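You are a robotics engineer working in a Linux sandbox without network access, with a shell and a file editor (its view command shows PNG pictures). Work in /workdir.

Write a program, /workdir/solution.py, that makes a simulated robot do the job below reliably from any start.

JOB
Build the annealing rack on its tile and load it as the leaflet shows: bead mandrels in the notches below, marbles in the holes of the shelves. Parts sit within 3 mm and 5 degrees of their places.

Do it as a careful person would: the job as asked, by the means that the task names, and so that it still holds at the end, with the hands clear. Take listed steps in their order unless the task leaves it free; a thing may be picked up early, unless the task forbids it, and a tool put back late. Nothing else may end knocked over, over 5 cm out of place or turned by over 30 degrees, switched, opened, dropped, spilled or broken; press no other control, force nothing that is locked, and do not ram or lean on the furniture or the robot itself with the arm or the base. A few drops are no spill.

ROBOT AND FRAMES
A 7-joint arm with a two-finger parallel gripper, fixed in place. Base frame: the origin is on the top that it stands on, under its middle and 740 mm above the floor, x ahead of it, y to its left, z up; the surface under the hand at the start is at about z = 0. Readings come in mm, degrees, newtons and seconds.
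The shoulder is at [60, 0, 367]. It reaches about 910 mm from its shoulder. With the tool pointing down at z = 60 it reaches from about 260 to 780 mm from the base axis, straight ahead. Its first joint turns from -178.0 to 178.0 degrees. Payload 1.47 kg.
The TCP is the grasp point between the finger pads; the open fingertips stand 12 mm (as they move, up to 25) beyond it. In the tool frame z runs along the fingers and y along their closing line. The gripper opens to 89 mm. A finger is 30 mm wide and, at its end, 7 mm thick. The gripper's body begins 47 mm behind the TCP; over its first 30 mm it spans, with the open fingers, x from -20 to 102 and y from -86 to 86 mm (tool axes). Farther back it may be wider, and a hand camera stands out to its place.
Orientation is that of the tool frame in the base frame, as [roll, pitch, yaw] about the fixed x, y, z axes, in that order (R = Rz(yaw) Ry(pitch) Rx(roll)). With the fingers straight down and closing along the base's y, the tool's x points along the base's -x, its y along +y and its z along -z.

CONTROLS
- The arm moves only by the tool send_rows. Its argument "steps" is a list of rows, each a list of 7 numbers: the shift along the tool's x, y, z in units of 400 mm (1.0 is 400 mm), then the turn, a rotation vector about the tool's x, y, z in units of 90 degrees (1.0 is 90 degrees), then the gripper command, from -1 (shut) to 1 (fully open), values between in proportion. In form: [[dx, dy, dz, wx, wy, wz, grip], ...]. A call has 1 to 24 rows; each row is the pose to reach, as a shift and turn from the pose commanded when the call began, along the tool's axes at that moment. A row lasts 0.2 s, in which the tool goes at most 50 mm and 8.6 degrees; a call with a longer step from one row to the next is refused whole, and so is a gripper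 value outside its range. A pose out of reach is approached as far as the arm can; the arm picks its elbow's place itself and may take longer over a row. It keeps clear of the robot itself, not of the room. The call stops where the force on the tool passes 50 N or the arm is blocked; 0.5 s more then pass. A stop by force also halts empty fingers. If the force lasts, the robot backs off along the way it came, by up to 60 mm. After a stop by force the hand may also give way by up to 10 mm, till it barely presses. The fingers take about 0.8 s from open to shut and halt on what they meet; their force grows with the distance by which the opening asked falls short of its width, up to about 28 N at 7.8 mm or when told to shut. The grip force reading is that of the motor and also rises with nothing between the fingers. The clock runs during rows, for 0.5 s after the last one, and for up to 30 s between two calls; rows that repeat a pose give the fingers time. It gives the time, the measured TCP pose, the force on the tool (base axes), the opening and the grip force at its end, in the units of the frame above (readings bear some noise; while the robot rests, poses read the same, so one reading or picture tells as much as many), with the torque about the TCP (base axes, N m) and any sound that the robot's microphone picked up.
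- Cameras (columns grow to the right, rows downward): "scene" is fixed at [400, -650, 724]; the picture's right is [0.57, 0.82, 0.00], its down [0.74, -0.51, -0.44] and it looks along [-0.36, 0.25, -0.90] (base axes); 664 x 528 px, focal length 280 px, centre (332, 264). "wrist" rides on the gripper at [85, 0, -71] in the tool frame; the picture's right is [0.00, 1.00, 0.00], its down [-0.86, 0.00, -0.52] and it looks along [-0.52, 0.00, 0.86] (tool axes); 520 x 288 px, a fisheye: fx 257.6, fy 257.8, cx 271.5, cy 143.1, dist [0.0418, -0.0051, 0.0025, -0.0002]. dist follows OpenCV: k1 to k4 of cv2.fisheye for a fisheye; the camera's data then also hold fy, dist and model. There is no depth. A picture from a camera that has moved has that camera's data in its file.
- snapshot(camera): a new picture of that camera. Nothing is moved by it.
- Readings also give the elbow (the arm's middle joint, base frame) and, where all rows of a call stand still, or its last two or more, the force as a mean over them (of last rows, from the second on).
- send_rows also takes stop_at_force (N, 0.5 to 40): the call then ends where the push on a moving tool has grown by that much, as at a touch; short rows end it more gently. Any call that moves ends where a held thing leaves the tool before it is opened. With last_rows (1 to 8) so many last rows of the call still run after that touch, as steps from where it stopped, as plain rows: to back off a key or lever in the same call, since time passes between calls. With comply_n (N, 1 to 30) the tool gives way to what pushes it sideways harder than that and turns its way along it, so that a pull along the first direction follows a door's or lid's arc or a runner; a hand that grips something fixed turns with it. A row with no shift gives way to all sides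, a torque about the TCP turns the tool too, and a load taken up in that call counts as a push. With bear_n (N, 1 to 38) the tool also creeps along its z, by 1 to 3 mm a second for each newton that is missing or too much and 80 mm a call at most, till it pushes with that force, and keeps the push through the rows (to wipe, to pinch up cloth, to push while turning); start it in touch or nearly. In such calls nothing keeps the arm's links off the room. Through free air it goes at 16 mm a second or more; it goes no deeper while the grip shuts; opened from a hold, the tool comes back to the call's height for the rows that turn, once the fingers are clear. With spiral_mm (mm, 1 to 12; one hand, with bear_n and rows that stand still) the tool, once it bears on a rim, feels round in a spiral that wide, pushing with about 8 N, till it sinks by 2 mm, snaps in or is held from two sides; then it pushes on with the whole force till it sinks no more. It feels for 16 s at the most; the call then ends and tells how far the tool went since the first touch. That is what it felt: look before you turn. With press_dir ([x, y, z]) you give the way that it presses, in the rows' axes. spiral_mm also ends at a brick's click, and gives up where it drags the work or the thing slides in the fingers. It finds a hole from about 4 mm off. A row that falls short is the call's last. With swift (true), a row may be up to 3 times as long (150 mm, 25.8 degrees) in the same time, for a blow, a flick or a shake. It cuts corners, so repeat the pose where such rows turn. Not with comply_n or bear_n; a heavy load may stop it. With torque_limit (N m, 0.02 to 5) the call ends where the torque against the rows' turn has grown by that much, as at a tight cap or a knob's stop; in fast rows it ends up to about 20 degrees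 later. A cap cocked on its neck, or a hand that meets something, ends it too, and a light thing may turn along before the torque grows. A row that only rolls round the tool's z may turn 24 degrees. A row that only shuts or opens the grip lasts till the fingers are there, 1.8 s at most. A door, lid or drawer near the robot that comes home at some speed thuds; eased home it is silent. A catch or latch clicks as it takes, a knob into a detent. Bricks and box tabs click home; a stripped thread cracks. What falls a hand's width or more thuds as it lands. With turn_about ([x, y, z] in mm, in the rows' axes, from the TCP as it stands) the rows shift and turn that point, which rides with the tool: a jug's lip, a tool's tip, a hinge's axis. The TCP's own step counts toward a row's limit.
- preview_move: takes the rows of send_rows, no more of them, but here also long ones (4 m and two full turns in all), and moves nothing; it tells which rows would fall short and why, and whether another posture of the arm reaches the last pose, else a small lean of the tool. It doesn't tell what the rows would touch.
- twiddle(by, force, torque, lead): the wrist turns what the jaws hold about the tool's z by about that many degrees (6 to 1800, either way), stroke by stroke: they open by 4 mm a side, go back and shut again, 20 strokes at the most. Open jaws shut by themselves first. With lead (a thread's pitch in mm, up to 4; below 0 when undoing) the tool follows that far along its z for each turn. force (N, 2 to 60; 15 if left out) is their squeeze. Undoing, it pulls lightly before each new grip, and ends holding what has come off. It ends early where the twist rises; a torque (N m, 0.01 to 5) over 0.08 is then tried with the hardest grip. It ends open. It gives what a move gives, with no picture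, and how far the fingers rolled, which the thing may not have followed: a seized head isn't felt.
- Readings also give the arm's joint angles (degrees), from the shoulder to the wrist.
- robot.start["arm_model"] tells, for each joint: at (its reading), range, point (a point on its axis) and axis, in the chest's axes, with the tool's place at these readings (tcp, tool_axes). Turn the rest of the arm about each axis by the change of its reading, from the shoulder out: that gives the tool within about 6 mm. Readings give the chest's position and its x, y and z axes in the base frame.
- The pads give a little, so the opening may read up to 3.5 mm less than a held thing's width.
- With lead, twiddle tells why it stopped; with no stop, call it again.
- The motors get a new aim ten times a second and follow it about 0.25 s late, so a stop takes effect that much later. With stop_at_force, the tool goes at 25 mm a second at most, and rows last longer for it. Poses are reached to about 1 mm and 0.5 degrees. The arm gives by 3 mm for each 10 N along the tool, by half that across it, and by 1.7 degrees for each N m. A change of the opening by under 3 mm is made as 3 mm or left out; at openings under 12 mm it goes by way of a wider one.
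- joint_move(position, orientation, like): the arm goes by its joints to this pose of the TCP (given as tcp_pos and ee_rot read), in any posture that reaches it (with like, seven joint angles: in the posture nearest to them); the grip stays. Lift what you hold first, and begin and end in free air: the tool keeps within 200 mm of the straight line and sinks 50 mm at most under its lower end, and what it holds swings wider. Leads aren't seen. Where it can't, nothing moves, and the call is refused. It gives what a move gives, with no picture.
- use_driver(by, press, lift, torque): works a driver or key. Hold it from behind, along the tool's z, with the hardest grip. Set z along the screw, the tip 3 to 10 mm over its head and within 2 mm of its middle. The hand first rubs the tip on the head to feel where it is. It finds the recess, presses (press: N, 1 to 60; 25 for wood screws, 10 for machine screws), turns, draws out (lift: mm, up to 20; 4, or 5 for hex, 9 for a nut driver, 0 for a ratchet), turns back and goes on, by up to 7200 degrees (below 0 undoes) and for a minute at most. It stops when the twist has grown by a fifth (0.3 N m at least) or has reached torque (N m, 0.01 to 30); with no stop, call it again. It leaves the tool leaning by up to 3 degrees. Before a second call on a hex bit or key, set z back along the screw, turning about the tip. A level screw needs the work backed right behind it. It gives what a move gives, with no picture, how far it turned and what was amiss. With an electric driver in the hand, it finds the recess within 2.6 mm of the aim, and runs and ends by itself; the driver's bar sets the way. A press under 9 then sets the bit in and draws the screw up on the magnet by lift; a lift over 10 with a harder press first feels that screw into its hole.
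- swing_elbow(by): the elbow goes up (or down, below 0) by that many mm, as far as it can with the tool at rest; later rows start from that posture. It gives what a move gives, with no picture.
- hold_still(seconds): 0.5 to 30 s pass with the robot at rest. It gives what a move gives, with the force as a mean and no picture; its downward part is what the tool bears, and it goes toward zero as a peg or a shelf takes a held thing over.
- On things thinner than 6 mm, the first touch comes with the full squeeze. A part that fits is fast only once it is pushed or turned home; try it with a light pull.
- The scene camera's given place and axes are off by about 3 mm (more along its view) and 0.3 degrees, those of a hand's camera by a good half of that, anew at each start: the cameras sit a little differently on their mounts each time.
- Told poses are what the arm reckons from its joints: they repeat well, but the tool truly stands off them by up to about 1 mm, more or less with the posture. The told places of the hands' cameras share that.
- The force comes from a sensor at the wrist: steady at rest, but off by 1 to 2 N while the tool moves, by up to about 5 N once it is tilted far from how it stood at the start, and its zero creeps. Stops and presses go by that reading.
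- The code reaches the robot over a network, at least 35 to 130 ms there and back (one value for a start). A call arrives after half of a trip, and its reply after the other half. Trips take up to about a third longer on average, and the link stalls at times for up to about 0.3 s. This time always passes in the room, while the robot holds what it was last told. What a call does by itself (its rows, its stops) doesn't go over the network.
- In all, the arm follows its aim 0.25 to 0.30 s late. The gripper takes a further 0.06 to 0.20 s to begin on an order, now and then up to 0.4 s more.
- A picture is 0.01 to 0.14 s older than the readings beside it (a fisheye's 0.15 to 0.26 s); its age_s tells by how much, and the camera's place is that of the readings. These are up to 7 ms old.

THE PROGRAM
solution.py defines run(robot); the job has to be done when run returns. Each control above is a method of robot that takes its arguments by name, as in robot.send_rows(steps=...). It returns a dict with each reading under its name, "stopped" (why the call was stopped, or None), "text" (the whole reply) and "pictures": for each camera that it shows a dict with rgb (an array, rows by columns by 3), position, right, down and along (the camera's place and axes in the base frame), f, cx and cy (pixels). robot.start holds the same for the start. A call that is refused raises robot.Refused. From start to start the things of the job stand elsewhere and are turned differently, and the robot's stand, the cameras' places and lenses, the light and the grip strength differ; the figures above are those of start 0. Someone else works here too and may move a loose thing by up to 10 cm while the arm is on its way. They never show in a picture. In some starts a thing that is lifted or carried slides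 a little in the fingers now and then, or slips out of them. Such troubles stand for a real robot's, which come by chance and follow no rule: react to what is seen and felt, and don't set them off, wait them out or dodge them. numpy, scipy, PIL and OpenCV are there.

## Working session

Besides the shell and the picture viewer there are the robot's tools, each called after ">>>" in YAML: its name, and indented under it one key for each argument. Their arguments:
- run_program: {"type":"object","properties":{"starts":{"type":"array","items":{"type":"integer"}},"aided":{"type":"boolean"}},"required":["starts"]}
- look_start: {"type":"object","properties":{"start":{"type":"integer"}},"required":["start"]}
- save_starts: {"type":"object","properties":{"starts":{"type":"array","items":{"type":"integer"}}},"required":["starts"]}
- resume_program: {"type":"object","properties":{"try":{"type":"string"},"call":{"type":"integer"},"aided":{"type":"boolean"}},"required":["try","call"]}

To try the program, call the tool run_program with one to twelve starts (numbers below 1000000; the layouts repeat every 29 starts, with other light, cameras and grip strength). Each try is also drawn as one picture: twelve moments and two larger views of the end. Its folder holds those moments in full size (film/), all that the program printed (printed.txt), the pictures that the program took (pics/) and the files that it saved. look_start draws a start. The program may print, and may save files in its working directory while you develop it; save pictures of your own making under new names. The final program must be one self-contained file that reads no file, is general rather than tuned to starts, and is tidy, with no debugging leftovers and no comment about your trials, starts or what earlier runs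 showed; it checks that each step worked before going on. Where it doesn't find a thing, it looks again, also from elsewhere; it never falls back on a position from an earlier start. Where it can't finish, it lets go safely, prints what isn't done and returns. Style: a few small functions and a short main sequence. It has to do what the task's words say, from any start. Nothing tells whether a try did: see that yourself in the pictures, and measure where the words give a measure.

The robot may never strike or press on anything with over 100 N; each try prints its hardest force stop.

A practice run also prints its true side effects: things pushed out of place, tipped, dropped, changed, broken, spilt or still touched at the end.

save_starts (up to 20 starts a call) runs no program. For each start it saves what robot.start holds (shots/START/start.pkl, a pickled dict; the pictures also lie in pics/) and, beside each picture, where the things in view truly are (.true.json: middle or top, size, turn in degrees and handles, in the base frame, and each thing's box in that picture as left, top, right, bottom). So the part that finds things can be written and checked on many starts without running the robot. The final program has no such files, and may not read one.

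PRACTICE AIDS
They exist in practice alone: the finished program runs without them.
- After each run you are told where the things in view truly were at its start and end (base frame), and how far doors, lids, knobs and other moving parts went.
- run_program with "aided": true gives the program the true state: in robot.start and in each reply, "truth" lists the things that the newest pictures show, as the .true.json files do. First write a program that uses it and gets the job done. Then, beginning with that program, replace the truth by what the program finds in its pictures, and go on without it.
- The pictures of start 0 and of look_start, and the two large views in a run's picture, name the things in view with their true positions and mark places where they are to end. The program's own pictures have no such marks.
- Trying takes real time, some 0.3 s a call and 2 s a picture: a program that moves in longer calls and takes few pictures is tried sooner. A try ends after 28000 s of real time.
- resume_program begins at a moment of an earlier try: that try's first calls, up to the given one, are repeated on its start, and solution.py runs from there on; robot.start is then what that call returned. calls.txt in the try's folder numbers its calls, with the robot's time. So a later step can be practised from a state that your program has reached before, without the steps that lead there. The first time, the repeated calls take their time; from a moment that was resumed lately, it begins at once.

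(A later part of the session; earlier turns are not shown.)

```bash
cd /workdir && cat src/e_bench.py src/f_plan.py
```

```text
# ---------------------------------------------------------------- what is where

SURE = 0.38                   # the least score of a thing that is really there
TOURS = (                     # the camera's place and heading for each picture
    [((x, -160, 300), -90) for x in (190, 0, -190)] + [((x, 80, 300), 90) for x in (-190, 0, 190)],
    [((x, y, 290), 0) for x, y in ((330, -170), (330, 20), (60, 30), (60, -170))]
    + [((x, y, 290), 180) for x, y in ((-60, -170), (-60, 30), (-330, 20), (-330, -170))])


@dataclass(eq=False)
class Part:
    kind: Kind
    pose: np.ndarray          # None while it is lost

    @property
    def body(self):
        return Body() if self.pose is None else self.kind.body.at(self.pose)

    @property
    def placed(self):
        return any(self.sits_at(goal) for goal in self.kind.goals)

    def sits_at(self, place):
        if self.pose is None or (np.abs(self.pose - place)[:3, 3] > (2.5, 2.5, 4)).any():
            return False
        return self.turned_as(place, 4.5)

    def turned_as(self, frame, tolerance):
        turns = inv(tidied(self.kind, self.pose)) @ frame @ self.kind.symmetries
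        return np.trace(turns[:, :3, :3], axis1=1, axis2=2).max() > 1 + 2 * np.cos(np.radians(tolerance))


def tidied(kind, frame):
    """The same pose, with a round thing's meaningless roll set to a plain value."""
    axis = frame[:3, 2] * np.sign(frame[2, 2] + 1e-9)
    if kind is MARBLE:
        return pose(frame[:3, 3])
    if kind.symmetries is not ROUND:
        return frame
    heading = np.degrees(np.arctan2(axis[1], axis[0])) if axis[2] < 0.97 else 0
    return swung(pose(frame[:3, 3], Z * heading), Z, axis)


def settled(kind, frame, ground):
    """The pose, levelled if it is nearly level and set on what bears it."""
    rise = frame[2, :3]
    axis = np.abs(rise).argmax()
    if abs(rise[axis]) > np.cos(np.radians(4)):
        frame = swung(frame, frame[:3, axis], Z * np.sign(rise[axis]))
    for place in kind.homes + kind.goals:
        if Part(kind, frame).sits_at(place):
            return raised(frame, place[2, 3] - frame[2, 3])
    skin = apply(frame, kind.body.skin(4))
    gap = ground.distance(skin[skin[:, 2] < skin[:, 2].min() + 1]).min()
    return raised(frame, -gap) if abs(gap) < 3.5 else frame


def colour_seen(kind, frame, views, others):
    """The share of the thing's visible core that has its colour, and how many points are visible."""
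    core = apply(frame, kind.core)
    colours = np.concatenate([view.colour_map(kind)[view.index(view.project(core))][view.sees(core, Body(), others)]
                              for view in views])
    return colours.sum() / (len(colours) + 0.5), len(colours)


def locate(kind, guess, views, others, slack=(4, 4, 4, 8, 8, 8), about=None, shifts=(0 * X,)):
    """The thing's pose near the guess, tried with each shift, and a score of how surely it is there."""
    about = pose(guess[:3, 3]) if about is None else about
    fits = [fit(kind.outline, kind.body, pose(shift) @ guess, views, others, slack, about) for shift in shifts]
    scored = [(frame, share * colour_seen(kind, frame, views, others)[0]) for frame, share in fits]
    return max(scored, key=lambda found: found[1] - 0.004 * np.linalg.norm((found[0] - guess)[:3, 3]))


def overlaps(kind, frame, body):
    return body.distance(apply(frame, np.vstack([kind.core, kind.body.skin(8)]))).min() < -4


class Bench:
    """What the robot knows of the things on the table."""

    def __init__(self, arm):
        self.arm = arm
        self.parts = [Part(kind, home) for kind in PARTS for home in kind.homes]
        self.walls = union(LEAFLET.body.at(pose((x, 150, 6), X * 60)) for x in (-200, 200))
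        self.surveys = 0

    def world(self, *without):
        return FIXTURES + self.walls + union(part.body for part in self.parts if part not in without)

    def tour(self, stations):
        shots = []
        for place, heading in stations:
            hand = hand_pose(place, heading, 25) @ pose((-85, 0, 71))
            if self.arm.posture(hand, self.world()) is not None:
                self.arm.travel(hand, self.world())
                shots.append(self.arm.shoot())
        return shots

    def views(self, shots):
        views = [self.arm.view(shot) for shot in shots]
        for view in views:
            view.mask(self.walls)
        return views

    def get_bearings(self):
        """Finds the kit, the camera's true seat, the leaflet and then the parts."""
        arm, prior = self.arm, self.walls
        arm.move(raised(arm.hand, max(0, 400 - arm.hand[2, 3])))
        shots = [arm.shoot("scene"), arm.shoot()]
        for stations in TOURS:
            arm.kit = arm.kit @ kit_in([arm.view(shot) for shot in shots])
            self.walls = prior + ROBOT_STAND.at(inv(arm.kit))
            shots = shots[2:] + self.tour(stations)
            if self.calibrate(shots):
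                break
        else:
            raise Trouble("the kit was not found")
        leaflet, share = leaflet_in([arm.view(shot) for shot in shots])
        self.walls = (LEAFLET.body.at(leaflet) if share > 0.5 else prior) + ROBOT_STAND.at(inv(arm.kit))
        self.take_stock(self.views(shots))

    def calibrate(self, shots):
        """Sets the kit's pose, the camera's seat and the tile's colour; tells whether the kit fits."""
        arm = self.arm
        arm.kit = arm.kit @ kit_in([arm.view(shot) for shot in shots])
        views = [arm.view(shot) for shot in shots]
        told, parts = views[0].camera, union(part.body for part in self.parts)
        frame, share = fit(KIT_OUTLINE, FIXTURES, pose(), views, parts, (5, 5, 0.05, 0.02, 0.02, 1, 2, 2, 4, 0.3, 0.3, 0.3),
                           reaches=(9, 7, 6, 4, 2.5, 1.5, 1.5))
        if share < 0.55:
            return False
        arm.kit, arm.mount = arm.kit @ frame, inv(told) @ views[0].camera
        tile = apply(frame, grid(np.linspace(-70, 70, 8), (-20, 0, 20), [TILE_TOP]))
        arm.white = np.median(np.vstack([view.tones[view.index(view.project(tile))][view.sees(tile, Body(), Body())]
                                         for view in views]), 0)
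        return True

    def survey(self):
        """Looks the table over, and from other sides too if a part is not found."""
        shots = []
        for stations in TOURS:
            shots += self.tour(stations)
            self.take_stock(self.views(shots))
            if all(part.pose is not None for part in self.parts):
                break

    def take_stock(self, views):
        """Checks each part where it was last seen, and searches for those that are not there."""
        for part in self.parts:
            if part.pose is not None:
                others = self.world(part)
                frame, score = locate(part.kind, part.pose, views, others)
                if score > SURE:
                    part.pose = settled(part.kind, tidied(part.kind, frame), others)
                elif not part.placed or colour_seen(part.kind, part.pose, views, others)[1] > len(part.kind.core):
                    part.pose = None
        for kind in PARTS:
            lost = [part for part in self.parts if part.kind is kind and part.pose is None]
            found = self.search(kind, views) if lost else []
            for frame in found:
                if lost and not overlaps(kind, frame, union(part.body for part in self.parts)):
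                    lost.pop().pose = settled(kind, frame, self.world())

    def search(self, kind, views):
        """All poses in which a thing of this kind shows, the surest first."""
        others = self.world()
        ground = FIXTURES + union(part.body for part in self.parts if part.placed)
        guesses = [tidied(kind, climb(kind, rough, views)[0]) for rough in candidates(kind, views, ground, self.walls)]
        if kind is REST:
            guesses += [guess @ turn(X, 180) for guess in guesses]
        fits = [locate(kind, guess, views, others) for guess in guesses + kind.homes + kind.goals]
        return [tidied(kind, frame) for frame, score in sorted(fits, key=lambda found: -found[1]) if score > SURE]


# ---------------------------------------------------------------- planning

HOVER = 55                    # from here the hand looks at a part before taking it


@dataclass(eq=False)
class Move:
    """How a part gets from one pose to another."""
    part: Part
    grip: Grip
    source: np.ndarray
    target: np.ndarray
    cost: float
    held: np.ndarray = None   # the part's pose in the hand, once it is lifted


def backed(hand, distance):
    """The hand drawn back as nearly upward as it can go between its fingers."""
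    across = hand[:3, 1]
    return pose(unit(Z - across * across[2]) * distance) @ hand


def clearances(hand, gap, others):
    """How far the fingers, and the rest of the hand, keep from other things on their way in."""
    hands = np.array([backed(hand, distance) for distance in (0, 12, 30)])
    return [others.distance(spread(hands, points), far).min() for points, far in zip(hand_skin(gap), (10, 20))]


def crowding(hand, width, others):
    fingers, rest = clearances(hand, min(width + 7, OPEN), others)
    if fingers < 0.8 or rest < 4:
        return np.inf
    return 6 / fingers - 0.6 + 30 / rest - 1.5


def opening_for(hand, width, others):
    """The widest fair opening for which the fingers have room."""
    narrow = clearances(hand, min(width + 7, OPEN), others)[0]
    for margin in (18, 14, 10):
        fingers, rest = clearances(hand, min(width + margin, OPEN), others)
        if fingers > min(narrow - 0.7, margin / 3) and rest > 4:
            return width + margin
    return width + 7


def awkwardness(arm, hands):
    """The cost of leaning the hand, of tipping its jaws and of winding the wrist."""
    lean = np.degrees(np.arccos(np.clip(-hands[:, 2, 2], -1, 1)))
    outward = unit((hands[:, :3, 3] - inv(arm.kit)[:3, 3]) * (1, 1, 0))
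    winding = 1 - (unit(hands[:, :3, 0] * (1, 1, 0)) * outward).sum(1)
    return np.where(lean > 66, np.inf, (lean / 18) ** 2 + 8 * hands[:, 2, 1] ** 2 + 0.3 * winding ** 2)


def best_stance(arm, frames, grip, others, limit):
    """Of these poses of a part, the one that the hand holds most easily, and its cost if under the limit."""
    hands, best = frames @ grip.hand, None
    costs = awkwardness(arm, hands)
    for i in np.argsort(costs):
        if costs[i] > limit - 0.2:
            break
        cost = costs[i] + crowding(hands[i], grip.width, others)
        if cost < limit and all(arm.posture(backed(hands[i], d), others) is not None for d in (0, HOVER + 25)):
            best, limit = frames[i], cost
    return best, limit


def in_the_way(kind, frame, body):
    """Whether the body lies over a part in this pose."""
    return body.distance(spread(np.array([raised(frame, h) for h in (8, 20, 40)]), kind.body.skin(6))).min() < -0.5


def plan(bench, part, targets, steepest, ignored=None):
    """The easiest move of the part to one of the targets, or None."""
    kind, others = part.kind, bench.world(part, ignored)
    loose = union(other.body for other in bench.parts if other not in (part, ignored) and not other.placed)
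    targets = [target for target in targets if not in_the_way(kind, target, loose)]
    if not targets or in_the_way(kind, part.pose, union(other.body for other in bench.parts if other not in (part, ignored))):
        return None
    sources = part.pose @ np.array(kind.symmetries)
    targets = np.array([target @ symmetry for target in targets for symmetry in kind.symmetries])
    best, limit = None, 40
    for grip in sorted(kind.grips, key=lambda grip: grip.cost):
        usable = targets[(targets @ grip.hand)[:, 2, 2] < -np.cos(np.radians(steepest))]
        least = grip.cost + awkwardness(bench.arm, usable @ grip.hand).min(initial=np.inf)
        source, taking = best_stance(bench.arm, sources, grip, others, limit - least) if least < limit else (None, 0)
        if source is not None:
            target, putting = best_stance(bench.arm, usable, grip, others, limit - grip.cost - taking)
            if target is not None:
                limit = grip.cost + taking + putting
                best = Move(part, grip, source, target, limit)
    return best


def free_places(bench, part, stands):
    """A few roomy places on the mat, away from where the part is, for setting it down."""
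    skin = part.kind.body.skin(8)
    others = TILE + HOLDERS + union(other.body for other in bench.parts)
    frames = np.array([pose((x, y, MAT_TOP - apply(stand, skin)[:, 2].min())) @ stand
                       for x, y in grid(np.arange(-280, 281, 14), np.arange(-190, 71, 14)) for stand in stands])
    points = spread(frames, skin)
    rim = -box((-310, 310), (-220, 100), (-99, 999)).distance(points).max(1)
    room = np.minimum(others.distance(points).min(1), rim / 2)
    return distinct(frames, np.where(room > 7, room, 0), 5, 45)


def set_aside(bench, part, ignored=None):
    """A move that sets the part down on a free place, as handily turned as can be."""
    for stands in part.kind.stands:
        move = plan(bench, part, free_places(bench, part, stands), 66, ignored)
        if move:
            return move
    return None


def next_move(bench, kind, goal):
    """The move that fills the goal, else one that makes this possible."""
    loose = [part for part in bench.parts if part.pose is not None and not part.placed]
    spares = [part for part in loose if part.kind is kind]
    if not spares:
        raise Trouble(f"no {kind.name} is in sight")
    moves = [move for part in spares if (move := plan(bench, part, [goal], 32))]
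    if moves:
        return min(moves, key=lambda move: move.cost)
    for part in spares:
        nearness = {other: min(other.body.distance([part.pose[:3, 3], goal[:3, 3]], 150)) for other in loose}
        for other in sorted(loose, key=nearness.get)[:5]:
            if other is not part and plan(bench, part, [goal], 32, other) and (move := set_aside(bench, other)):
                return move
        if move := set_aside(bench, part):
            return move
    for part, other in itertools.product(spares, loose):
        if other is not part and other.body.distance(part.pose[:3, 3], 150) < 110:
            if set_aside(bench, part, other) and (move := set_aside(bench, other)):
                return move
    raise Trouble(f"no {kind.name} can be taken")
```

```bash
cd /workdir && cat src/g_job.py src/z_dev.py; cat sv.py sm.py t_plan.py t_dbg.py
```

```text
# ---------------------------------------------------------------- the job

AROUND = np.array([0 * X, 2.5 * X, -2.5 * X, 2.5 * Y, -2.5 * Y])
SLIDES = np.arange(0, 16, 2.5)[:, None] * -Z


def take(bench, move):
    """Looks at the part from close by, grips it and lifts it."""
    arm, part, grip = bench.arm, move.part, move.grip
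    others, hand = bench.world(part), move.source @ grip.hand
    hovers = [backed(hand, HOVER + more) for more in (0, 20, 45, 75)]
    arm.travel(next((h for h in hovers if min(clearances(h, OPEN, others)) > 8), hovers[-1]), bench.world())
    frame, score = locate(part.kind, move.source, bench.views([arm.shoot()]), others, (4, 4, 1, 3, 3, 6), None, AROUND)
    if score < SURE:
        raise Trouble(f"the {part.kind.name} is not where it was")
    move.source = part.pose = settled(part.kind, frame, others)
    hand = move.source @ grip.hand
    arm.jaws(opening_for(hand, grip.width, others))
    if not (arm.move(backed(hand, 40), 10, stop_at_force=6) and arm.move(hand, 3, stop_at_force=5)):
        raise Trouble(f"the fingers met something at the {part.kind.name}")
    offset = pose((inv(arm.hand) @ hand)[:3, 3] * (1, 0, 1))
    arm.jaws(0)
    check_hold(arm, move)
    move.held = offset @ inv(grip.hand)
    arm.move(raised(hand, 25), 8)
    check_hold(arm, move)


def check_hold(arm, move):
    if not -5 < arm.gap - move.grip.width < 3:
        raise Trouble(f"the {move.part.kind.name} is not well in the fingers")


def sight(bench, move):
    """Measures the part in the hand and the tile in one picture; gives the hand's pose for the target."""
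    arm, kind, others = bench.arm, move.part.kind, bench.world(move.part)
    views = bench.views([arm.shoot()])
    check_hold(arm, move)
    frame, score = locate(kind, arm.hand @ move.held, views, others, (1.5, 0.5, 2, 1, 2, 1),
                          arm.hand @ pose(Z * 15), SLIDES)
    if score < SURE:
        raise Trouble(f"the {kind.name} has shifted in the fingers")
    move.held = inv(arm.hand) @ frame
    parts = union(part.body for part in bench.parts if part is not move.part) + kind.body.at(frame)
    tile, _ = fit(TILE_OUTLINE, TILE, pose(), views, parts, (1, 1, 0.7, 0.05, 0.05, 0.3), reaches=(4, 2.5, 1.5))
    return tile @ move.target @ inv(move.held)


def put(bench, move):
    """Carries the part over its target, lines it up by sight, lowers it home and lets go."""
    arm, part, kind = bench.arm, move.part, move.part.kind
    others, above = bench.world(part), kind.sink + 16
    arm.travel(raised(move.target, above) @ inv(move.held), others, kind.body.at(move.held))
    for attempt in range(5):
        check_hold(arm, move)
        hand = sight(bench, move)
        arm.move(raised(hand, kind.sink + 4), 4, stop_at_force=4)
        arm.move(raised(hand, -3), 1.5, stop_at_force=3)
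        check_hold(arm, move)
        if arm.hand[2, 3] < hand[2, 3] + 3:
            break
        arm.move(raised(hand, above), 8)
    else:
        raise Trouble(f"the {kind.name} does not go in")
    part.pose = move.target
    let_go(bench, move)
    frame, score = locate(kind, move.target, bench.views([arm.shoot()]), others, (3, 3, 1, 3, 3, 3), None, AROUND)
    if score < SURE:
        raise Trouble(f"the {kind.name} did not stay where it was put")
    part.pose = settled(kind, frame, others)


def let_go(bench, move):
    """Opens as far as there is room, draws back and opens fully."""
    arm, hand = bench.arm, inv(bench.arm.kit) @ bench.arm.aim
    if arm.opening == 0:
        arm.jaws(opening_for(hand, max(arm.gap, move.grip.width), bench.world(move.part)))
    move.held = None
    arm.move(backed(hand, HOVER), 10)
    arm.jaws(OPEN)


def recover(bench, move):
    """Takes a part that is still in the fingers back to where it came from, and frees the hand."""
    arm = bench.arm
    if move.held is not None and arm.gap > 3:
        hand = move.source @ inv(move.held)
        arm.move(raised(arm.hand, 25), 8, stop_at_force=15)
        arm.travel(raised(hand, 35), bench.world(move.part), move.part.kind.body.at(move.held))
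        arm.move(raised(hand, -5), 1.7, stop_at_force=3)
    let_go(bench, move)


def open_goals(bench):
    return [(kind, goal) for kind in PARTS for goal in kind.goals
            if not any(part.kind is kind and part.sits_at(goal) for part in bench.parts)]


def run(robot):
    bench = Bench(Arm(robot))
    bench.get_bearings()
    troubles = 0
    while open_goals(bench) and troubles < 3:
        move = None
        try:
            move = next_move(bench, *open_goals(bench)[0])
            take(bench, move)
            put(bench, move)
        except Trouble as trouble:
            print(trouble)
            troubles += 1
            if move:
                recover(bench, move)
            bench.survey()


# ---- dev hooks
import pickle, time as _time
_LOG = open("log.txt", "w"); _SHOTS = []; _T0 = _time.process_time()
def L(*a): print(*a, file=_LOG, flush=True)
def _f(v, n=1): return "(" + ",".join(f"{x:.{n}f}" for x in v) + ")"
def _p(T): return _f(T[:3, 3]) + _f(turn_of(T))
def _h(T): return _f(T[:3, 3]) + "hd%.0f ln%.0f" % (np.degrees(np.arctan2(T[1, 0], T[0, 0])), np.degrees(np.arcsin(T[2, 0])))
def _wrap(owner, name, after):
    old = owner[name] if isinstance(owner, dict) else getattr(owner, name)
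    def new(*a, **k):
        try: r = old(*a, **k)
        except Trouble as e:
            L("  !!", name, e); raise
        after(r, *a, **k); return r
    if isinstance(owner, dict): owner[name] = new
    else: setattr(owner, name, new)
def _mv(r, arm, target, *a, **k):
    E = arm.hand[:3, 3] - target[:3, 3]
    L("    t%.0f move" % arm.reading["t"], _h(target), "err", _f(E), _f(turn_of(arm.hand @ inv(target))), "F", _f(inv(arm.kit)[:3, :3] @ arm.reading["force"]), "gap", arm.gap, arm.reading["stopped"] or "", {x: y for x, y in k.items() if x != "stop_at_force"} or "")
_wrap(Arm, "move", _mv)
_wrap(Arm, "travel", lambda r, arm, t, *a, **k: L("    t%.0f travel" % arm.reading["t"], _h(t), "via z%.0f" % (inv(arm.kit) @ arm.aim)[2, 3], np.round(arm.reading["joint angles"]).astype(int).tolist()))
_wrap(Arm, "jaws", lambda r, arm, o: L("    jaws %.0f" % o, arm.gap, arm.reading["finger_force"], "F", _f(inv(arm.kit)[:3, :3] @ arm.reading["force"])))
def _sh(r, arm, *a):
    _SHOTS.append(dict(shot=r, kit=arm.kit, mount=arm.mount, white=arm.white, fits=[], t=arm.reading["t"])); L("    shot", len(_SHOTS) - 1)
_wrap(Arm, "shoot", _sh)
def _loc(r, kind, guess, views, *a, **k):
    if len(views) == 1:
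        L("    locate", kind.name, _f(r[0][:3, 3]), "d", _f((r[0] - guess)[:3, 3]), _f(turn_of(r[0] @ inv(guess))), "score %.2f" % r[1]); _SHOTS[-1]["fits"].append((kind.name, r[0], guess))
_wrap(globals(), "locate", _loc)
def _fit(r, outline, own, guess, views, *a, **k):
    if outline is TILE_OUTLINE or outline is KIT_OUTLINE:
        L("    tile", _p(r[0]), "%.2f" % r[1]); _SHOTS[-1]["fits"].append(("tile", r[0], guess))
_wrap(globals(), "fit", _fit)
def _nm(m, *a): L("MOVE", m.part.kind.name, _f(m.source[:3, 3], 0), "->", _f(m.target[:3, 3], 0), "w", m.grip.width, "cost %.1f" % m.cost, _h(m.source @ m.grip.hand), _h(m.target @ m.grip.hand), "cpu %.0f" % (_time.process_time() - _T0))
_wrap(globals(), "next_move", _nm)
_wrap(Bench, "take_stock", lambda r, b, v: L("STOCK", *[p.kind.name[:2] + ("?" if p.pose is None else "*" if p.placed else _f(p.pose[:3, 3], 0) + ("t%.0f" % angle_between(p.pose[:3, 2], Z) if p.kind in (REST, POST) else "")) for p in b.parts]))
for _n in ("take", "put"): _wrap(globals(), _n, lambda *a, **k: None)
_run = run
def run(robot):
    try: _run(robot)
    finally:
        L("END cpu %.0f" % (_time.process_time() - _T0)); pickle.dump(_SHOTS, open("shots.pkl", "wb"))
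# sv.py run shot... : pictures with the fits drawn
exec(open('ds.py').read())
import glob
from pl import sheet
def shots_of(run): return pickle.load(open(glob.glob(f'runs/*{run}*')[-1]+'/shots.pkl','rb'))
def view_of(e):
    p,h,g=e['shot']; K=inv(e['kit']); return View(p,K@camera_pose(p)@e['mount'],sum(hand_body(g),Body()).at(K@h),e['white'])
KN={k.name:k for k in PARTS}
if __name__=='__main__':
    S=shots_of(sys.argv[1]); ims=[]; sc=2 if len(sys.argv)<=4 else 1.5 if len(sys.argv)<=8 else 1
    for i in sys.argv[2:]:
        e=S[int(i)]; v=view_of(e)
        im=draw(v,[(TILE_OUTLINE if n=='tile' else KN[n].outline,f,(0,255,255) if n=='tile' else (255,0,0)) for n,f,g in e['fits']],sc); cv2.putText(im,i,(5,20),0,.6,(255,255,0),2); ims.append(im)
    sheet(ims,1045 if sc==2 else 1580,'v/a.png')
# sm.py run shot... : matched samples of the fits (green good, red not)
src=open('sv.py').read(); exec(src[:src.index('if __name__')]); exec(open('src/e_bench.py').read())
S=shots_of(sys.argv[1]); ims=[]; sc=2 if len(sys.argv)<=4 else 1.5
for i in sys.argv[2:]:
    e=S[int(i)]; v=view_of(e); im=draw(v,[],sc); m=cv2.resize(v.clear,None,fx=sc,fy=sc,interpolation=0)==0; im[m]=im[m]*.7+(0,0,70)
    for n,f,g in e['fits']:
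        ol,b,o=(TILE_OUTLINE,TILE,Body()) if n=='tile' else (KN[n].outline,KN[n].body,FIXTURES)
        P,N,F,W=v.match(ol,f,b,o,1.5); u=v.project(apply(f,P)); d=((u-F)*N).sum(1); q=W*np.exp(-d*d/1.5)
        for a,b_ in zip(u,q): cv2.circle(im,tuple(np.rint((a+.5)*sc-.5).astype(int)),2 if sc==2 else 1,(int(255*(1-b_)),int(255*b_),0),-1)
        print(i,n,len(P),'share %.2f'%(q.sum()/(len(q)+4)),'mean out %.2f'%np.average(d,weights=W+1e-9), colour_seen(KN[n],f,[v],o) if n!='tile' else '')
    ims.append(im)
sheet(ims,1045 if sc==2 else 1580,'v/a.png')
exec(open('ds.py').read())
for f in ('e_bench','f_plan','g_job'): exec(open(f'src/{f}.py').read())
def _f(v, n=0): return "(" + ",".join(f"{x:.{n}f}" for x in v) + ")"
def _h(T): return "hd%.0f ln%.0f ro%.0f" % (np.degrees(np.arctan2(T[1, 0], T[0, 0])), np.degrees(np.arcsin(T[2, 0])), np.degrees(np.arcsin(T[2, 1])))
class R: pass
import os
for s in [int(a) for a in sys.argv[1:]]:
    r=R(); r.start=pickle.load(open(f'shots/{s}/start.pkl','rb')); arm=Arm(r); b=Bench(arm); t=time.time()
    if os.path.exists(f'v/b{s}.pkl'):
        arm.kit,b.walls,ps=pickle.load(open(f'v/b{s}.pkl','rb'))
        for p,q in zip(b.parts,ps): p.pose=q
    else:
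        L=load(s); shots=[(e['cam'],e['tool'],e['gap']) for e in L if e['tag']=='survey']
        print(b.calibrate(shots)); lf,sh=leaflet_in([arm.view(x) for x in shots]); b.walls=LEAFLET.body.at(lf)+ROBOT_STAND.at(inv(arm.kit)); b.take_stock(b.views(shots))
        pickle.dump((arm.kit,b.walls,[p.pose for p in b.parts]),open(f'v/b{s}.pkl','wb'))
    print('S',s,'%.0fs'%(time.time()-t),[p.kind.name for p in b.parts if p.pose is None])
    for i in range(30):
        if not open_goals(b): break
        t=time.time()
        try: m=next_move(b,*open_goals(b)[0])
        except Trouble as e: print('  !!',e); break
        m.part.pose=tidied(m.part.kind,m.target)
        if m.cost>4 or not m.part.placed or time.time()-t>3: print('  ',m.part.kind.name,_f(m.source[:3,3]),_f(m.target[:3,3]),m.grip.width,'c%.1f'%m.cost,_h(m.source@m.grip.hand),'|',_h(m.target@m.grip.hand),'%.1fs'%(time.time()-t))
src=open('t_plan.py').read(); exec(src[:src.index('for s in [int')])
def bench_of(s):
    r=R(); r.start=pickle.load(open(f'shots/{s}/start.pkl','rb')); arm=Arm(r); b=Bench(arm)
    arm.kit,b.walls,ps=pickle.load(open(f'v/b{s}.pkl','rb'))
    for p,q in zip(b.parts,ps): p.pose=tidied(p.kind,q)
    return b
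def why(b,p,frames,n=12,sel=lambda g:True):
    o=b.world(p); out=[]
    for g in p.kind.grips:
        if not sel(g): continue
        H=np.array(frames)@g.hand; c=awkwardness(b.arm,H)
        for h,ci in zip(H,c):
            if ci<99: out.append((ci+g.cost,g,h))
    for c,g,h in sorted(out,key=lambda r:r[0])[:n]:
        q=b.arm.kinematics.posture(b.arm.kit@h)
        print('   c%.1f w%d'%(c,g.width),_f(h[:3,3]),_h(h),_f(clearances(h,g.width+7,o),1),None if q is None else _f(q),b.arm.posture(h,o) is not None,b.arm.posture(backed(h,80),o) is not None)
if __name__=='__main__':
  for s in (9,11,14):
    b=bench_of(s); print('S',s,'base',_f(inv(b.arm.kit)[:3,3]))
    for p in b.parts:
        if p.kind is SHELF: why(b,p,p.pose@np.array(SHELF.symmetries[::2]),5)
  for s in (3,5):
    b=bench_of(s); print('S',s,'base',_f(inv(b.arm.kit)[:3,3]))
    for p in b.parts:
        if p.kind is REST and abs(p.pose[2,1])<.9:
            why(b,p,p.pose@np.array(REST.symmetries),14,lambda g:g.width>20); F=free_places(b,p,REST.stands[1]); print([_f(f[:3,3]) for f in F]); why(b,p,F[:2],8,lambda g:g.width>20)
```

```bash
cd /workdir && ls runs && cat ds.py && cut -c1-170 runs/010*/log.txt | sed -n 1,140p
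```

```text
002_start1
004_start4
005_start4
006_start4
007_start0
007_start11
007_start13
007_start14
007_start18
007_start23
007_start24
007_start3
007_start5
007_start9
008_start23
009_start23
010_start23
for f in ('a_geom','b_kit','c_vision','d_arm'): exec(open(f'src/{f}.py').read())
import pickle,time,sys
from PIL import Image
STARTS=(0,3,5,9,11,13,14,18,23,24)
def load(s): return pickle.load(open(f'runs/007_start{s}/log.pkl','rb'))
def mkview(e,K,C=np.eye(4),white=(0,0,0)):
    return View(e['cam'],inv(K)@camera_pose(e['cam'])@C,hand_body(e['gap'])[0].at(inv(K)@e['tool']),white)
def draw(view,items,sc=2):
    im=cv2.resize(view.picture['rgb'],None,fx=sc,fy=sc,interpolation=cv2.INTER_CUBIC); im=(255*(im/255.)**.75).astype(np.uint8)
    for outline,frame,col in items:
        p,f=(a[0] for a in contour(outline,apply(inv(frame),view.eye)[None]))
        for u in view.project(apply(frame,p[f])): 
            if np.abs(u).max()<2000: cv2.circle(im,tuple(np.rint((u+.5)*sc-.5).astype(int)),1 if sc>1 else 0,col,-1)
    return im
HOME=union(k.body.at(h) for k in (SHELF,MARBLE,MANDREL,REST) for h in k.homes)
def prepared(s,tags=('survey',)):
    L=load(s); K=L[0]['K']
    V=[mkview(e,K) for e in L if e['tag']=='survey']; c0=V[0].camera
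    F,sh2=fit(KIT_OUTLINE,FIXTURES,pose(),V,HOME,(5,5,.05,.02,.02,1,2,2,4,.3,.3,.3),(8,6,4,2.5,1.5,1.5))
    C=inv(c0)@V[0].camera; K=K@F
    pts=grid(np.linspace(-70,70,8),(-20,0,20),[30.])
    white=np.median(np.vstack([v.tones[i][v.clear[i]>0] for v in V for i in [v.index(v.project(pts))]]),0)
    T=[]
    for e in L:
        for t in e['truth']:
            if not any(u['name']==t['name'] and np.linalg.norm(np.subtract(u['centre'],t['centre']))<3 for u in T): T.append(dict(t,at=apply(inv(L[0]['K']),t['centre'])))
    return [mkview(e,K,C,white) for e in L if e['tag'] in tags],T
    t1 move (379.9,338.4,400.0)hd-180 ln-0 err (0.4,-0.4,-0.1) (0.1,0.0,0.0) F (-0.1,0.3,-0.2) gap 88.7  
    shot 0
    shot 1
    t8 travel (190.0,-113.0,199.7)hd-90 ln25 via z200 [14, -5, 0, 152, 50, 17, -78]
    shot 2
    t11 travel (-0.0,-113.0,199.7)hd-90 ln25 via z200 [-12, 17, 4, 123, 39, 31, -86]
    shot 3
    t14 travel (-190.0,-113.0,199.7)hd-90 ln25 via z200 [-22, 45, 3, 77, 27, 50, -81]
    shot 4
    t20 travel (-190.0,33.0,199.7)hd90 ln25 via z200 [-17, 50, -2, 64, -21, 78, 124]
    shot 5
    t22 travel (0.0,33.0,199.7)hd90 ln25 via z200 [-8, 18, 0, 116, -22, 63, 140]
    shot 6
    t26 travel (190.0,33.0,199.7)hd90 ln25 via z200 [2, -4, 8, 144, -16, 62, 154]
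    shot 7
    tile (-0.7,-1.4,0.0)(0.0,0.0,0.1) 0.95
STOCK re(-216,-20,35)t90 re(216,-20,35)t90 ma(-70,-130,33) ma(-70,-180,33) ma(70,-130,33) ma(69,-180,33) po(-209,-237,36)t0 po(-18,146,11)t90 po(251,92,50)t0 po(-111,99,5
MOVE rest (216,-20,35) -> (0,40,40) w 12 cost 0.1 (216.3,-20.1,59.3)hd-90 ln-0 (-0.0,40.0,64.3)hd180 ln-0 cpu 33
    t61 travel (216.3,-20.1,114.3)hd-90 ln-0 via z114 [4, 1, 6, 160, 0, 19, -34]
    shot 8
    locate rest (214.8,-19.6,35.1) d (-1.5,0.5,0.1) (0.0,0.7,-0.1) score 0.67
    jaws 30 29.9 0.0 F (0.1,-0.1,-0.2)
    t66 move (214.8,-19.6,99.3)hd-90 ln0 err (-0.6,-0.3,-0.2) (-0.1,-0.1,-0.0) F (0.4,-0.0,0.1) gap 29.9  
    t69 move (214.8,-19.6,59.3)hd-90 ln0 err (0.2,0.2,-0.2) (-0.1,-0.1,0.1) F (0.5,-0.2,0.6) gap 29.9  
    jaws 0 11.9 22.4 F (0.8,-0.3,0.6)
    t72 move (214.8,-19.6,84.3)hd-90 ln0 err (0.0,0.0,-0.2) (-0.1,-0.1,0.1) F (0.4,-0.1,-1.1) gap 11.9  
    t73 move (214.8,-19.6,149.1)hd-90 ln0 err (0.2,0.2,-0.1) (-0.0,-0.1,0.0) F (0.1,0.5,-1.3) gap 11.9  
    t78 move (0.2,40.0,88.1)hd180 ln-0 err (0.1,0.6,0.4) (-0.1,-0.1,0.2) F (0.5,-0.1,-1.1) gap 11.9  
    t78 travel (0.2,40.0,88.1)hd180 ln-0 via z88 [-17, 23, -1, 134, 1, 24, 26]
    shot 9
    locate rest (0.6,40.8,64.5) d (0.6,0.4,0.4) (-0.5,-0.9,-0.1) score 0.69
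    tile (-0.2,0.5,0.1)(-0.0,-0.0,-0.1) 0.94
    t81 move (-0.2,40.0,75.9)hd-180 ln1 err (-0.4,-0.1,0.2) (0.1,0.1,0.2) F (0.4,-0.3,-0.8) gap 11.9  
    t83 move (-0.2,40.0,60.9)hd-180 ln1 err (0.1,-0.1,8.3) (0.1,0.1,0.2) F (1.2,0.1,-0.1) gap 11.9 stopped in row 6: the force on the tool changed by as much as was asked
    t84 move (-0.2,40.0,87.9)hd-180 ln1 err (0.1,-0.1,0.5) (0.1,0.1,0.2) F (0.4,-0.2,-1.1) gap 11.9  
    shot 10
    locate rest (-0.2,40.4,64.7) d (-0.2,-0.0,0.2) (-0.1,-0.1,0.1) score 0.69
    tile (-0.2,0.2,0.2)(-0.0,-0.0,-0.1) 0.93
    t87 move (-0.0,39.7,75.7)hd-180 ln1 err (-0.3,-0.0,0.4) (-0.0,-0.1,0.2) F (0.2,-0.5,-1.1) gap 11.9  
    t89 move (-0.0,39.7,60.7)hd-180 ln1 err (0.3,-0.0,8.6) (-0.0,-0.2,0.2) F (0.3,-0.1,-1.2) gap 11.9 stopped in row 7: the force on the tool changed by as much as was as
    t90 move (-0.0,39.7,87.7)hd-180 ln1 err (0.0,0.3,-0.5) (-0.0,-0.1,0.2) F (0.1,-0.1,-0.9) gap 11.9  
    shot 11
    locate rest (0.3,40.5,63.4) d (0.5,0.1,-0.1) (0.1,0.0,-0.1) score 0.69
    tile (-0.0,0.4,0.1)(-0.0,-0.0,-0.0) 0.93
    t92 move (-0.4,39.8,75.7)hd-180 ln1 err (0.3,-0.1,-0.3) (0.1,-0.0,0.1) F (0.4,-0.2,-0.9) gap 11.9  
    t94 move (-0.4,39.8,60.7)hd-180 ln1 err (0.2,-0.0,8.4) (0.1,-0.0,0.1) F (1.5,0.4,0.3) gap 11.9 stopped in row 7: the force on the tool changed by as much as was asked
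    t96 move (-0.4,39.8,87.7)hd-180 ln1 err (-0.3,-0.1,-0.1) (0.1,-0.0,0.1) F (0.3,-0.1,-1.3) gap 11.9  
    shot 12
    locate rest (-0.4,40.3,64.0) d (-0.2,-0.1,-0.1) (0.1,0.1,-0.0) score 0.69
    tile (-0.2,0.3,-0.1)(-0.0,-0.0,-0.0) 0.93
    t98 move (-0.4,39.8,75.6)hd-180 ln1 err (-0.0,-0.1,0.2) (0.2,0.0,0.1) F (0.1,-0.3,-1.3) gap 11.9  
    t100 move (-0.4,39.8,60.6)hd-180 ln1 err (0.1,-0.3,9.2) (0.2,0.0,0.1) F (0.6,-0.1,-1.2) gap 11.9 stopped in row 7: the force on the tool changed by as much as was ask
    t101 move (-0.4,39.8,87.6)hd-180 ln1 err (0.1,-0.0,-0.1) (0.2,0.1,0.1) F (0.5,-0.4,-1.1) gap 11.9  
    shot 13
    locate rest (-0.4,40.4,63.6) d (-0.2,0.1,0.0) (0.0,-0.1,-0.1) score 0.68
    tile (-0.2,0.3,-0.1)(-0.0,-0.0,-0.0) 0.93
    t104 move (-0.1,39.8,75.6)hd-180 ln1 err (-0.1,0.1,-0.2) (0.2,0.0,0.1) F (0.3,0.3,-1.1) gap 11.9  
    t106 move (-0.1,39.8,60.6)hd-180 ln1 err (0.0,0.1,8.9) (0.2,-0.1,0.1) F (-0.1,0.1,-1.0) gap 11.9 stopped in row 6: the force on the tool changed by as much as was ask
    t107 move (-0.1,39.8,87.6)hd-180 ln1 err (0.0,0.3,-0.1) (0.2,0.0,0.1) F (0.2,-0.1,-0.9) gap 11.9  
  !! put the rest does not go in
    t109 move (-0.1,40.1,112.5)hd-180 ln1 err (-0.2,-0.1,-0.1) (0.0,-0.0,-0.0) F (0.4,-0.2,-1.0) gap 11.9  
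    t110 move (-0.3,40.1,158.7)hd-180 ln1 err (-0.4,0.5,-0.7) (0.0,-0.1,0.0) F (0.4,-0.1,-0.9) gap 11.9  
    t115 move (215.3,-19.5,93.7)hd-90 ln1 err (0.1,-0.0,0.4) (0.1,-0.3,-0.1) F (0.4,-0.4,-1.0) gap 11.9  
    t115 travel (215.3,-19.5,93.7)hd-90 ln1 via z94 [10, 6, 0, 160, 2, 13, -36]
    t120 move (215.3,-19.5,53.7)hd-90 ln1 err (0.0,-0.4,11.2) (0.1,-0.3,-0.1) F (0.4,-0.4,-0.7) gap 11.9 stopped in row 20: the force on the tool changed by as much as wa
    jaws 30 29.6 0.0 F (0.7,-0.0,0.2)
    t123 move (215.7,-19.5,119.9)hd-90 ln1 err (-0.0,0.3,-0.6) (0.1,-0.2,-0.1) F (0.6,-0.1,-0.2) gap 29.6  
    jaws 89 88.4 0.1 F (0.6,-0.0,-0.3)
    t126 travel (190.0,-113.0,199.7)hd-90 ln25 via z200 [17, -6, -1, 153, 49, 16, -75]
    shot 14
    t130 travel (-0.0,-113.0,199.7)hd-90 ln25 via z200 [-11, 15, 4, 125, 40, 30, -86]
    shot 15
    t132 travel (-190.0,-113.0,199.7)hd-90 ln25 via z200 [-22, 44, 4, 80, 27, 49, -81]
    shot 16
    t139 travel (-190.0,33.0,199.7)hd90 ln25 via z200 [-16, 48, -1, 69, -21, 77, 125]
    shot 17
    t142 travel (0.0,33.0,199.7)hd90 ln25 via z200 [-8, 17, 0, 117, -22, 63, 140]
    shot 18
    t145 travel (190.0,33.0,199.7)hd90 ln25 via z200 [2, -5, 8, 145, -15, 62, 155]
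    shot 19
STOCK re(-217,-20,35)t90 re(216,-21,35)t90 ma(-70,-130,33) ma(-71,-180,33) ma(69,-130,33) ma(69,-180,33) po(-210,-237,36)t0 po(-18,146,11)t90 po(251,92,50)t0 po(-112,99,5
MOVE rest (216,-21,35) -> (0,40,40) w 12 cost 0.1 (216.2,-20.7,59.3)hd-90 ln-0 (-0.0,40.0,64.3)hd180 ln-0 cpu 36
    t152 travel (216.2,-20.7,114.3)hd-90 ln-0 via z114 [5, 1, 6, 160, 0, 19, -35]
    shot 20
    locate rest (215.7,-20.2,34.9) d (-0.4,0.5,-0.1) (0.3,-0.4,0.2) score 0.70
    jaws 30 29.6 0.2 F (0.4,-0.2,0.1)
    t156 move (215.7,-20.2,99.3)hd-89 ln0 err (0.2,-0.2,-0.1) (-0.2,-0.0,0.1) F (0.4,-0.5,-0.3) gap 29.6  
    t159 move (215.7,-20.2,59.3)hd-89 ln0 err (0.2,-0.5,-0.1) (-0.2,-0.0,0.1) F (0.5,-0.1,0.3) gap 29.6  
    jaws 0 11.9 22.2 F (0.3,-0.3,0.3)
    t162 move (215.7,-20.2,84.3)hd-89 ln0 err (0.2,0.3,-0.1) (-0.2,-0.0,0.1) F (0.2,-0.1,-1.0) gap 11.9  
    t163 move (215.9,-19.9,149.2)hd-89 ln0 err (0.5,0.8,-0.1) (0.1,0.0,0.0) F (0.6,-0.3,-1.3) gap 11.9  
    t168 move (-0.5,40.0,88.2)hd180 ln-0 err (0.1,-0.4,-0.6) (-0.0,-0.1,-0.2) F (0.3,-0.3,-1.3) gap 11.9  
    t168 travel (-0.5,40.0,88.2)hd180 ln-0 via z88 [-16, 23, -1, 133, 1, 24, 26]
    shot 21
    locate rest (0.4,40.4,64.1) d (0.0,0.5,0.3) (-0.1,-1.1,-0.3) score 0.67
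    tile (-0.1,0.4,0.2)(-0.0,-0.0,-0.0) 0.94
    t171 move (-0.2,39.9,76.2)hd-180 ln1 err (0.0,0.0,0.0) (0.0,-0.1,0.1) F (0.3,-0.6,-0.5) gap 11.9  
    t173 move (-0.2,39.9,61.2)hd-180 ln1 err (0.4,0.3,7.6) (0.0,-0.2,0.1) F (0.4,-0.3,-1.0) gap 11.9 stopped in row 7: the force on the tool changed by as much as was ask
    t174 move (-0.2,39.9,88.2)hd-180 ln1 err (0.2,0.1,0.1) (0.0,-0.1,0.1) F (0.1,-0.0,-1.2) gap 11.9  
    shot 22
    locate rest (-0.0,40.2,64.6) d (0.1,-0.2,-0.2) (0.1,0.0,0.1) score 0.67
    tile (-0.3,0.2,0.2)(-0.0,-0.0,-0.0) 0.94
    t177 move (-0.5,39.9,76.3)hd-180 ln1 err (0.2,-0.3,0.7) (0.1,-0.1,0.1) F (0.4,-0.1,-0.6) gap 11.9  
    t179 move (-0.5,39.9,61.3)hd-180 ln1 err (0.0,-0.3,8.1) (0.1,-0.1,0.0) F (1.1,0.2,-0.1) gap 11.9 stopped in row 8: the force on the tool changed by as much as was ask
    t180 move (-0.5,39.9,88.3)hd-180 ln1 err (0.4,-0.2,0.6) (0.1,-0.1,0.1) F (0.4,-0.2,-0.8) gap 11.9  
    shot 23
    locate rest (0.0,40.2,64.6) d (-0.2,0.2,0.2) (0.0,-0.0,-0.0) score 0.68
    tile (-0.3,0.3,0.1)(-0.0,-0.0,-0.0) 0.94
    t183 move (-0.3,39.9,76.0)hd-180 ln1 err (-0.2,-0.0,0.3) (0.1,-0.1,0.1) F (0.4,-0.4,-1.1) gap 11.9  
    t184 move (-0.3,39.9,61.0)hd-180 ln1 err (0.0,-0.3,8.9) (0.1,-0.2,0.1) F (0.1,-0.5,-1.1) gap 11.9 stopped in row 7: the force on the tool changed by as much as was as
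    t186 move (-0.3,39.9,88.0)hd-180 ln1 err (-0.1,-0.2,-0.1) (0.1,-0.1,0.1) F (0.1,-0.3,-1.3) gap 11.9  
    shot 24
    locate rest (-0.5,40.0,63.7) d (-0.2,-0.3,-0.0) (0.3,0.7,0.0) score 0.68
    tile (-0.3,0.3,0.1)(-0.0,-0.0,-0.0) 0.94
    t188 move (-0.4,40.2,76.1)hd-180 ln0 err (-0.3,-0.2,-0.3) (-0.2,0.1,0.2) F (0.5,-0.1,-0.7) gap 11.9  
    t190 move (-0.4,40.2,61.1)hd-180 ln0 err (0.3,-0.2,7.8) (-0.2,0.1,0.1) F (0.1,-0.5,-0.9) gap 11.9 stopped in row 7: the force on the tool changed by as much as was as
    t191 move (-0.4,40.2,88.1)hd-180 ln0 err (0.4,0.0,0.7) (-0.2,0.1,0.2) F (0.3,-0.4,-0.9) gap 11.9  
    shot 25
    locate rest (-0.0,40.6,64.7) d (-0.1,0.4,0.1) (0.0,-0.0,-0.1) score 0.67
    tile (-0.3,0.6,0.1)(-0.0,-0.0,-0.0) 0.93
    t194 move (-0.3,40.2,75.9)hd-180 ln0 err (0.1,-0.2,0.7) (-0.2,0.1,0.1) F (0.4,-0.4,-1.1) gap 11.9  
    t197 move (-0.3,40.2,60.9)hd-180 ln0 err (0.1,0.1,1.0) (-0.2,0.1,0.1) F (0.3,-0.6,-0.7) gap 11.9  
    jaws 30 29.6 0.2 F (0.3,-0.6,-0.2)
    t200 move (-0.3,40.5,115.9)hd-180 ln0 err (0.5,0.0,0.9) (-0.2,0.1,0.1) F (0.1,-0.7,0.2) gap 29.6  
    jaws 89 88.7 0.1 F (0.2,-0.8,-0.2)
    shot 26
    locate rest (-1.3,40.5,38.5) d (-1.3,0.5,-1.5) (0.6,0.5,0.1) score 0.76
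MOVE rest (-217,-20,35) -> (0,-40,40) w 12 cost 0.2 (-216.6,-20.0,59.3)hd-90 ln-0 (-0.0,-40.0,64.3)hd180 ln-0 cpu 38
    t205 travel (-216.6,-20.0,114.3)hd-90 ln-0 via z114 [-22, 54, 1, 71, 0, 55, -66]
    shot 27
    locate rest (-216.0,-18.8,34.8) d (0.6,1.2,-0.2) (0.8,-1.7,0.0) score 0.71
    jaws 30 30.4 0.1 F (0.8,-0.5,0.0)
    t209 move (-216.0,-18.8,99.3)hd-90 ln0 err (0.2,-0.3,-0.5) (-0.2,-0.2,-0.3) F (0.2,-0.2,-0.1) gap 30.4  
    t212 move (-216.0,-18.8,59.3)hd-90 ln0 err (0.0,-0.2,0.2) (-0.2,-0.1,-0.3) F (0.3,-0.7,0.0) gap 30.4  
    jaws 0 11.9 21.8 F (0.6,-0.1,-0.1)
    t215 move (-216.0,-18.8,84.3)hd-90 ln0 err (0.5,0.1,0.4) (-0.2,-0.1,0.2) F (0.3,-0.6,-1.3) gap 11.9  
    t216 move (-215.5,-18.7,149.7)hd-90 ln0 err (0.4,0.4,0.1) (0.0,-0.1,0.0) F (0.5,-0.5,-0.9) gap 11.9  
    t222 move (-0.2,-40.0,88.5)hd180 ln-0 err (0.7,0.2,-0.3) (0.2,-0.0,0.1) F (0.4,-0.5,-0.9) gap 11.9  
    t222 travel (-0.2,-40.0,88.5)hd180 ln-0 via z88 [-8, 28, -1, 124, 0, 28, 35]
    shot 28
```

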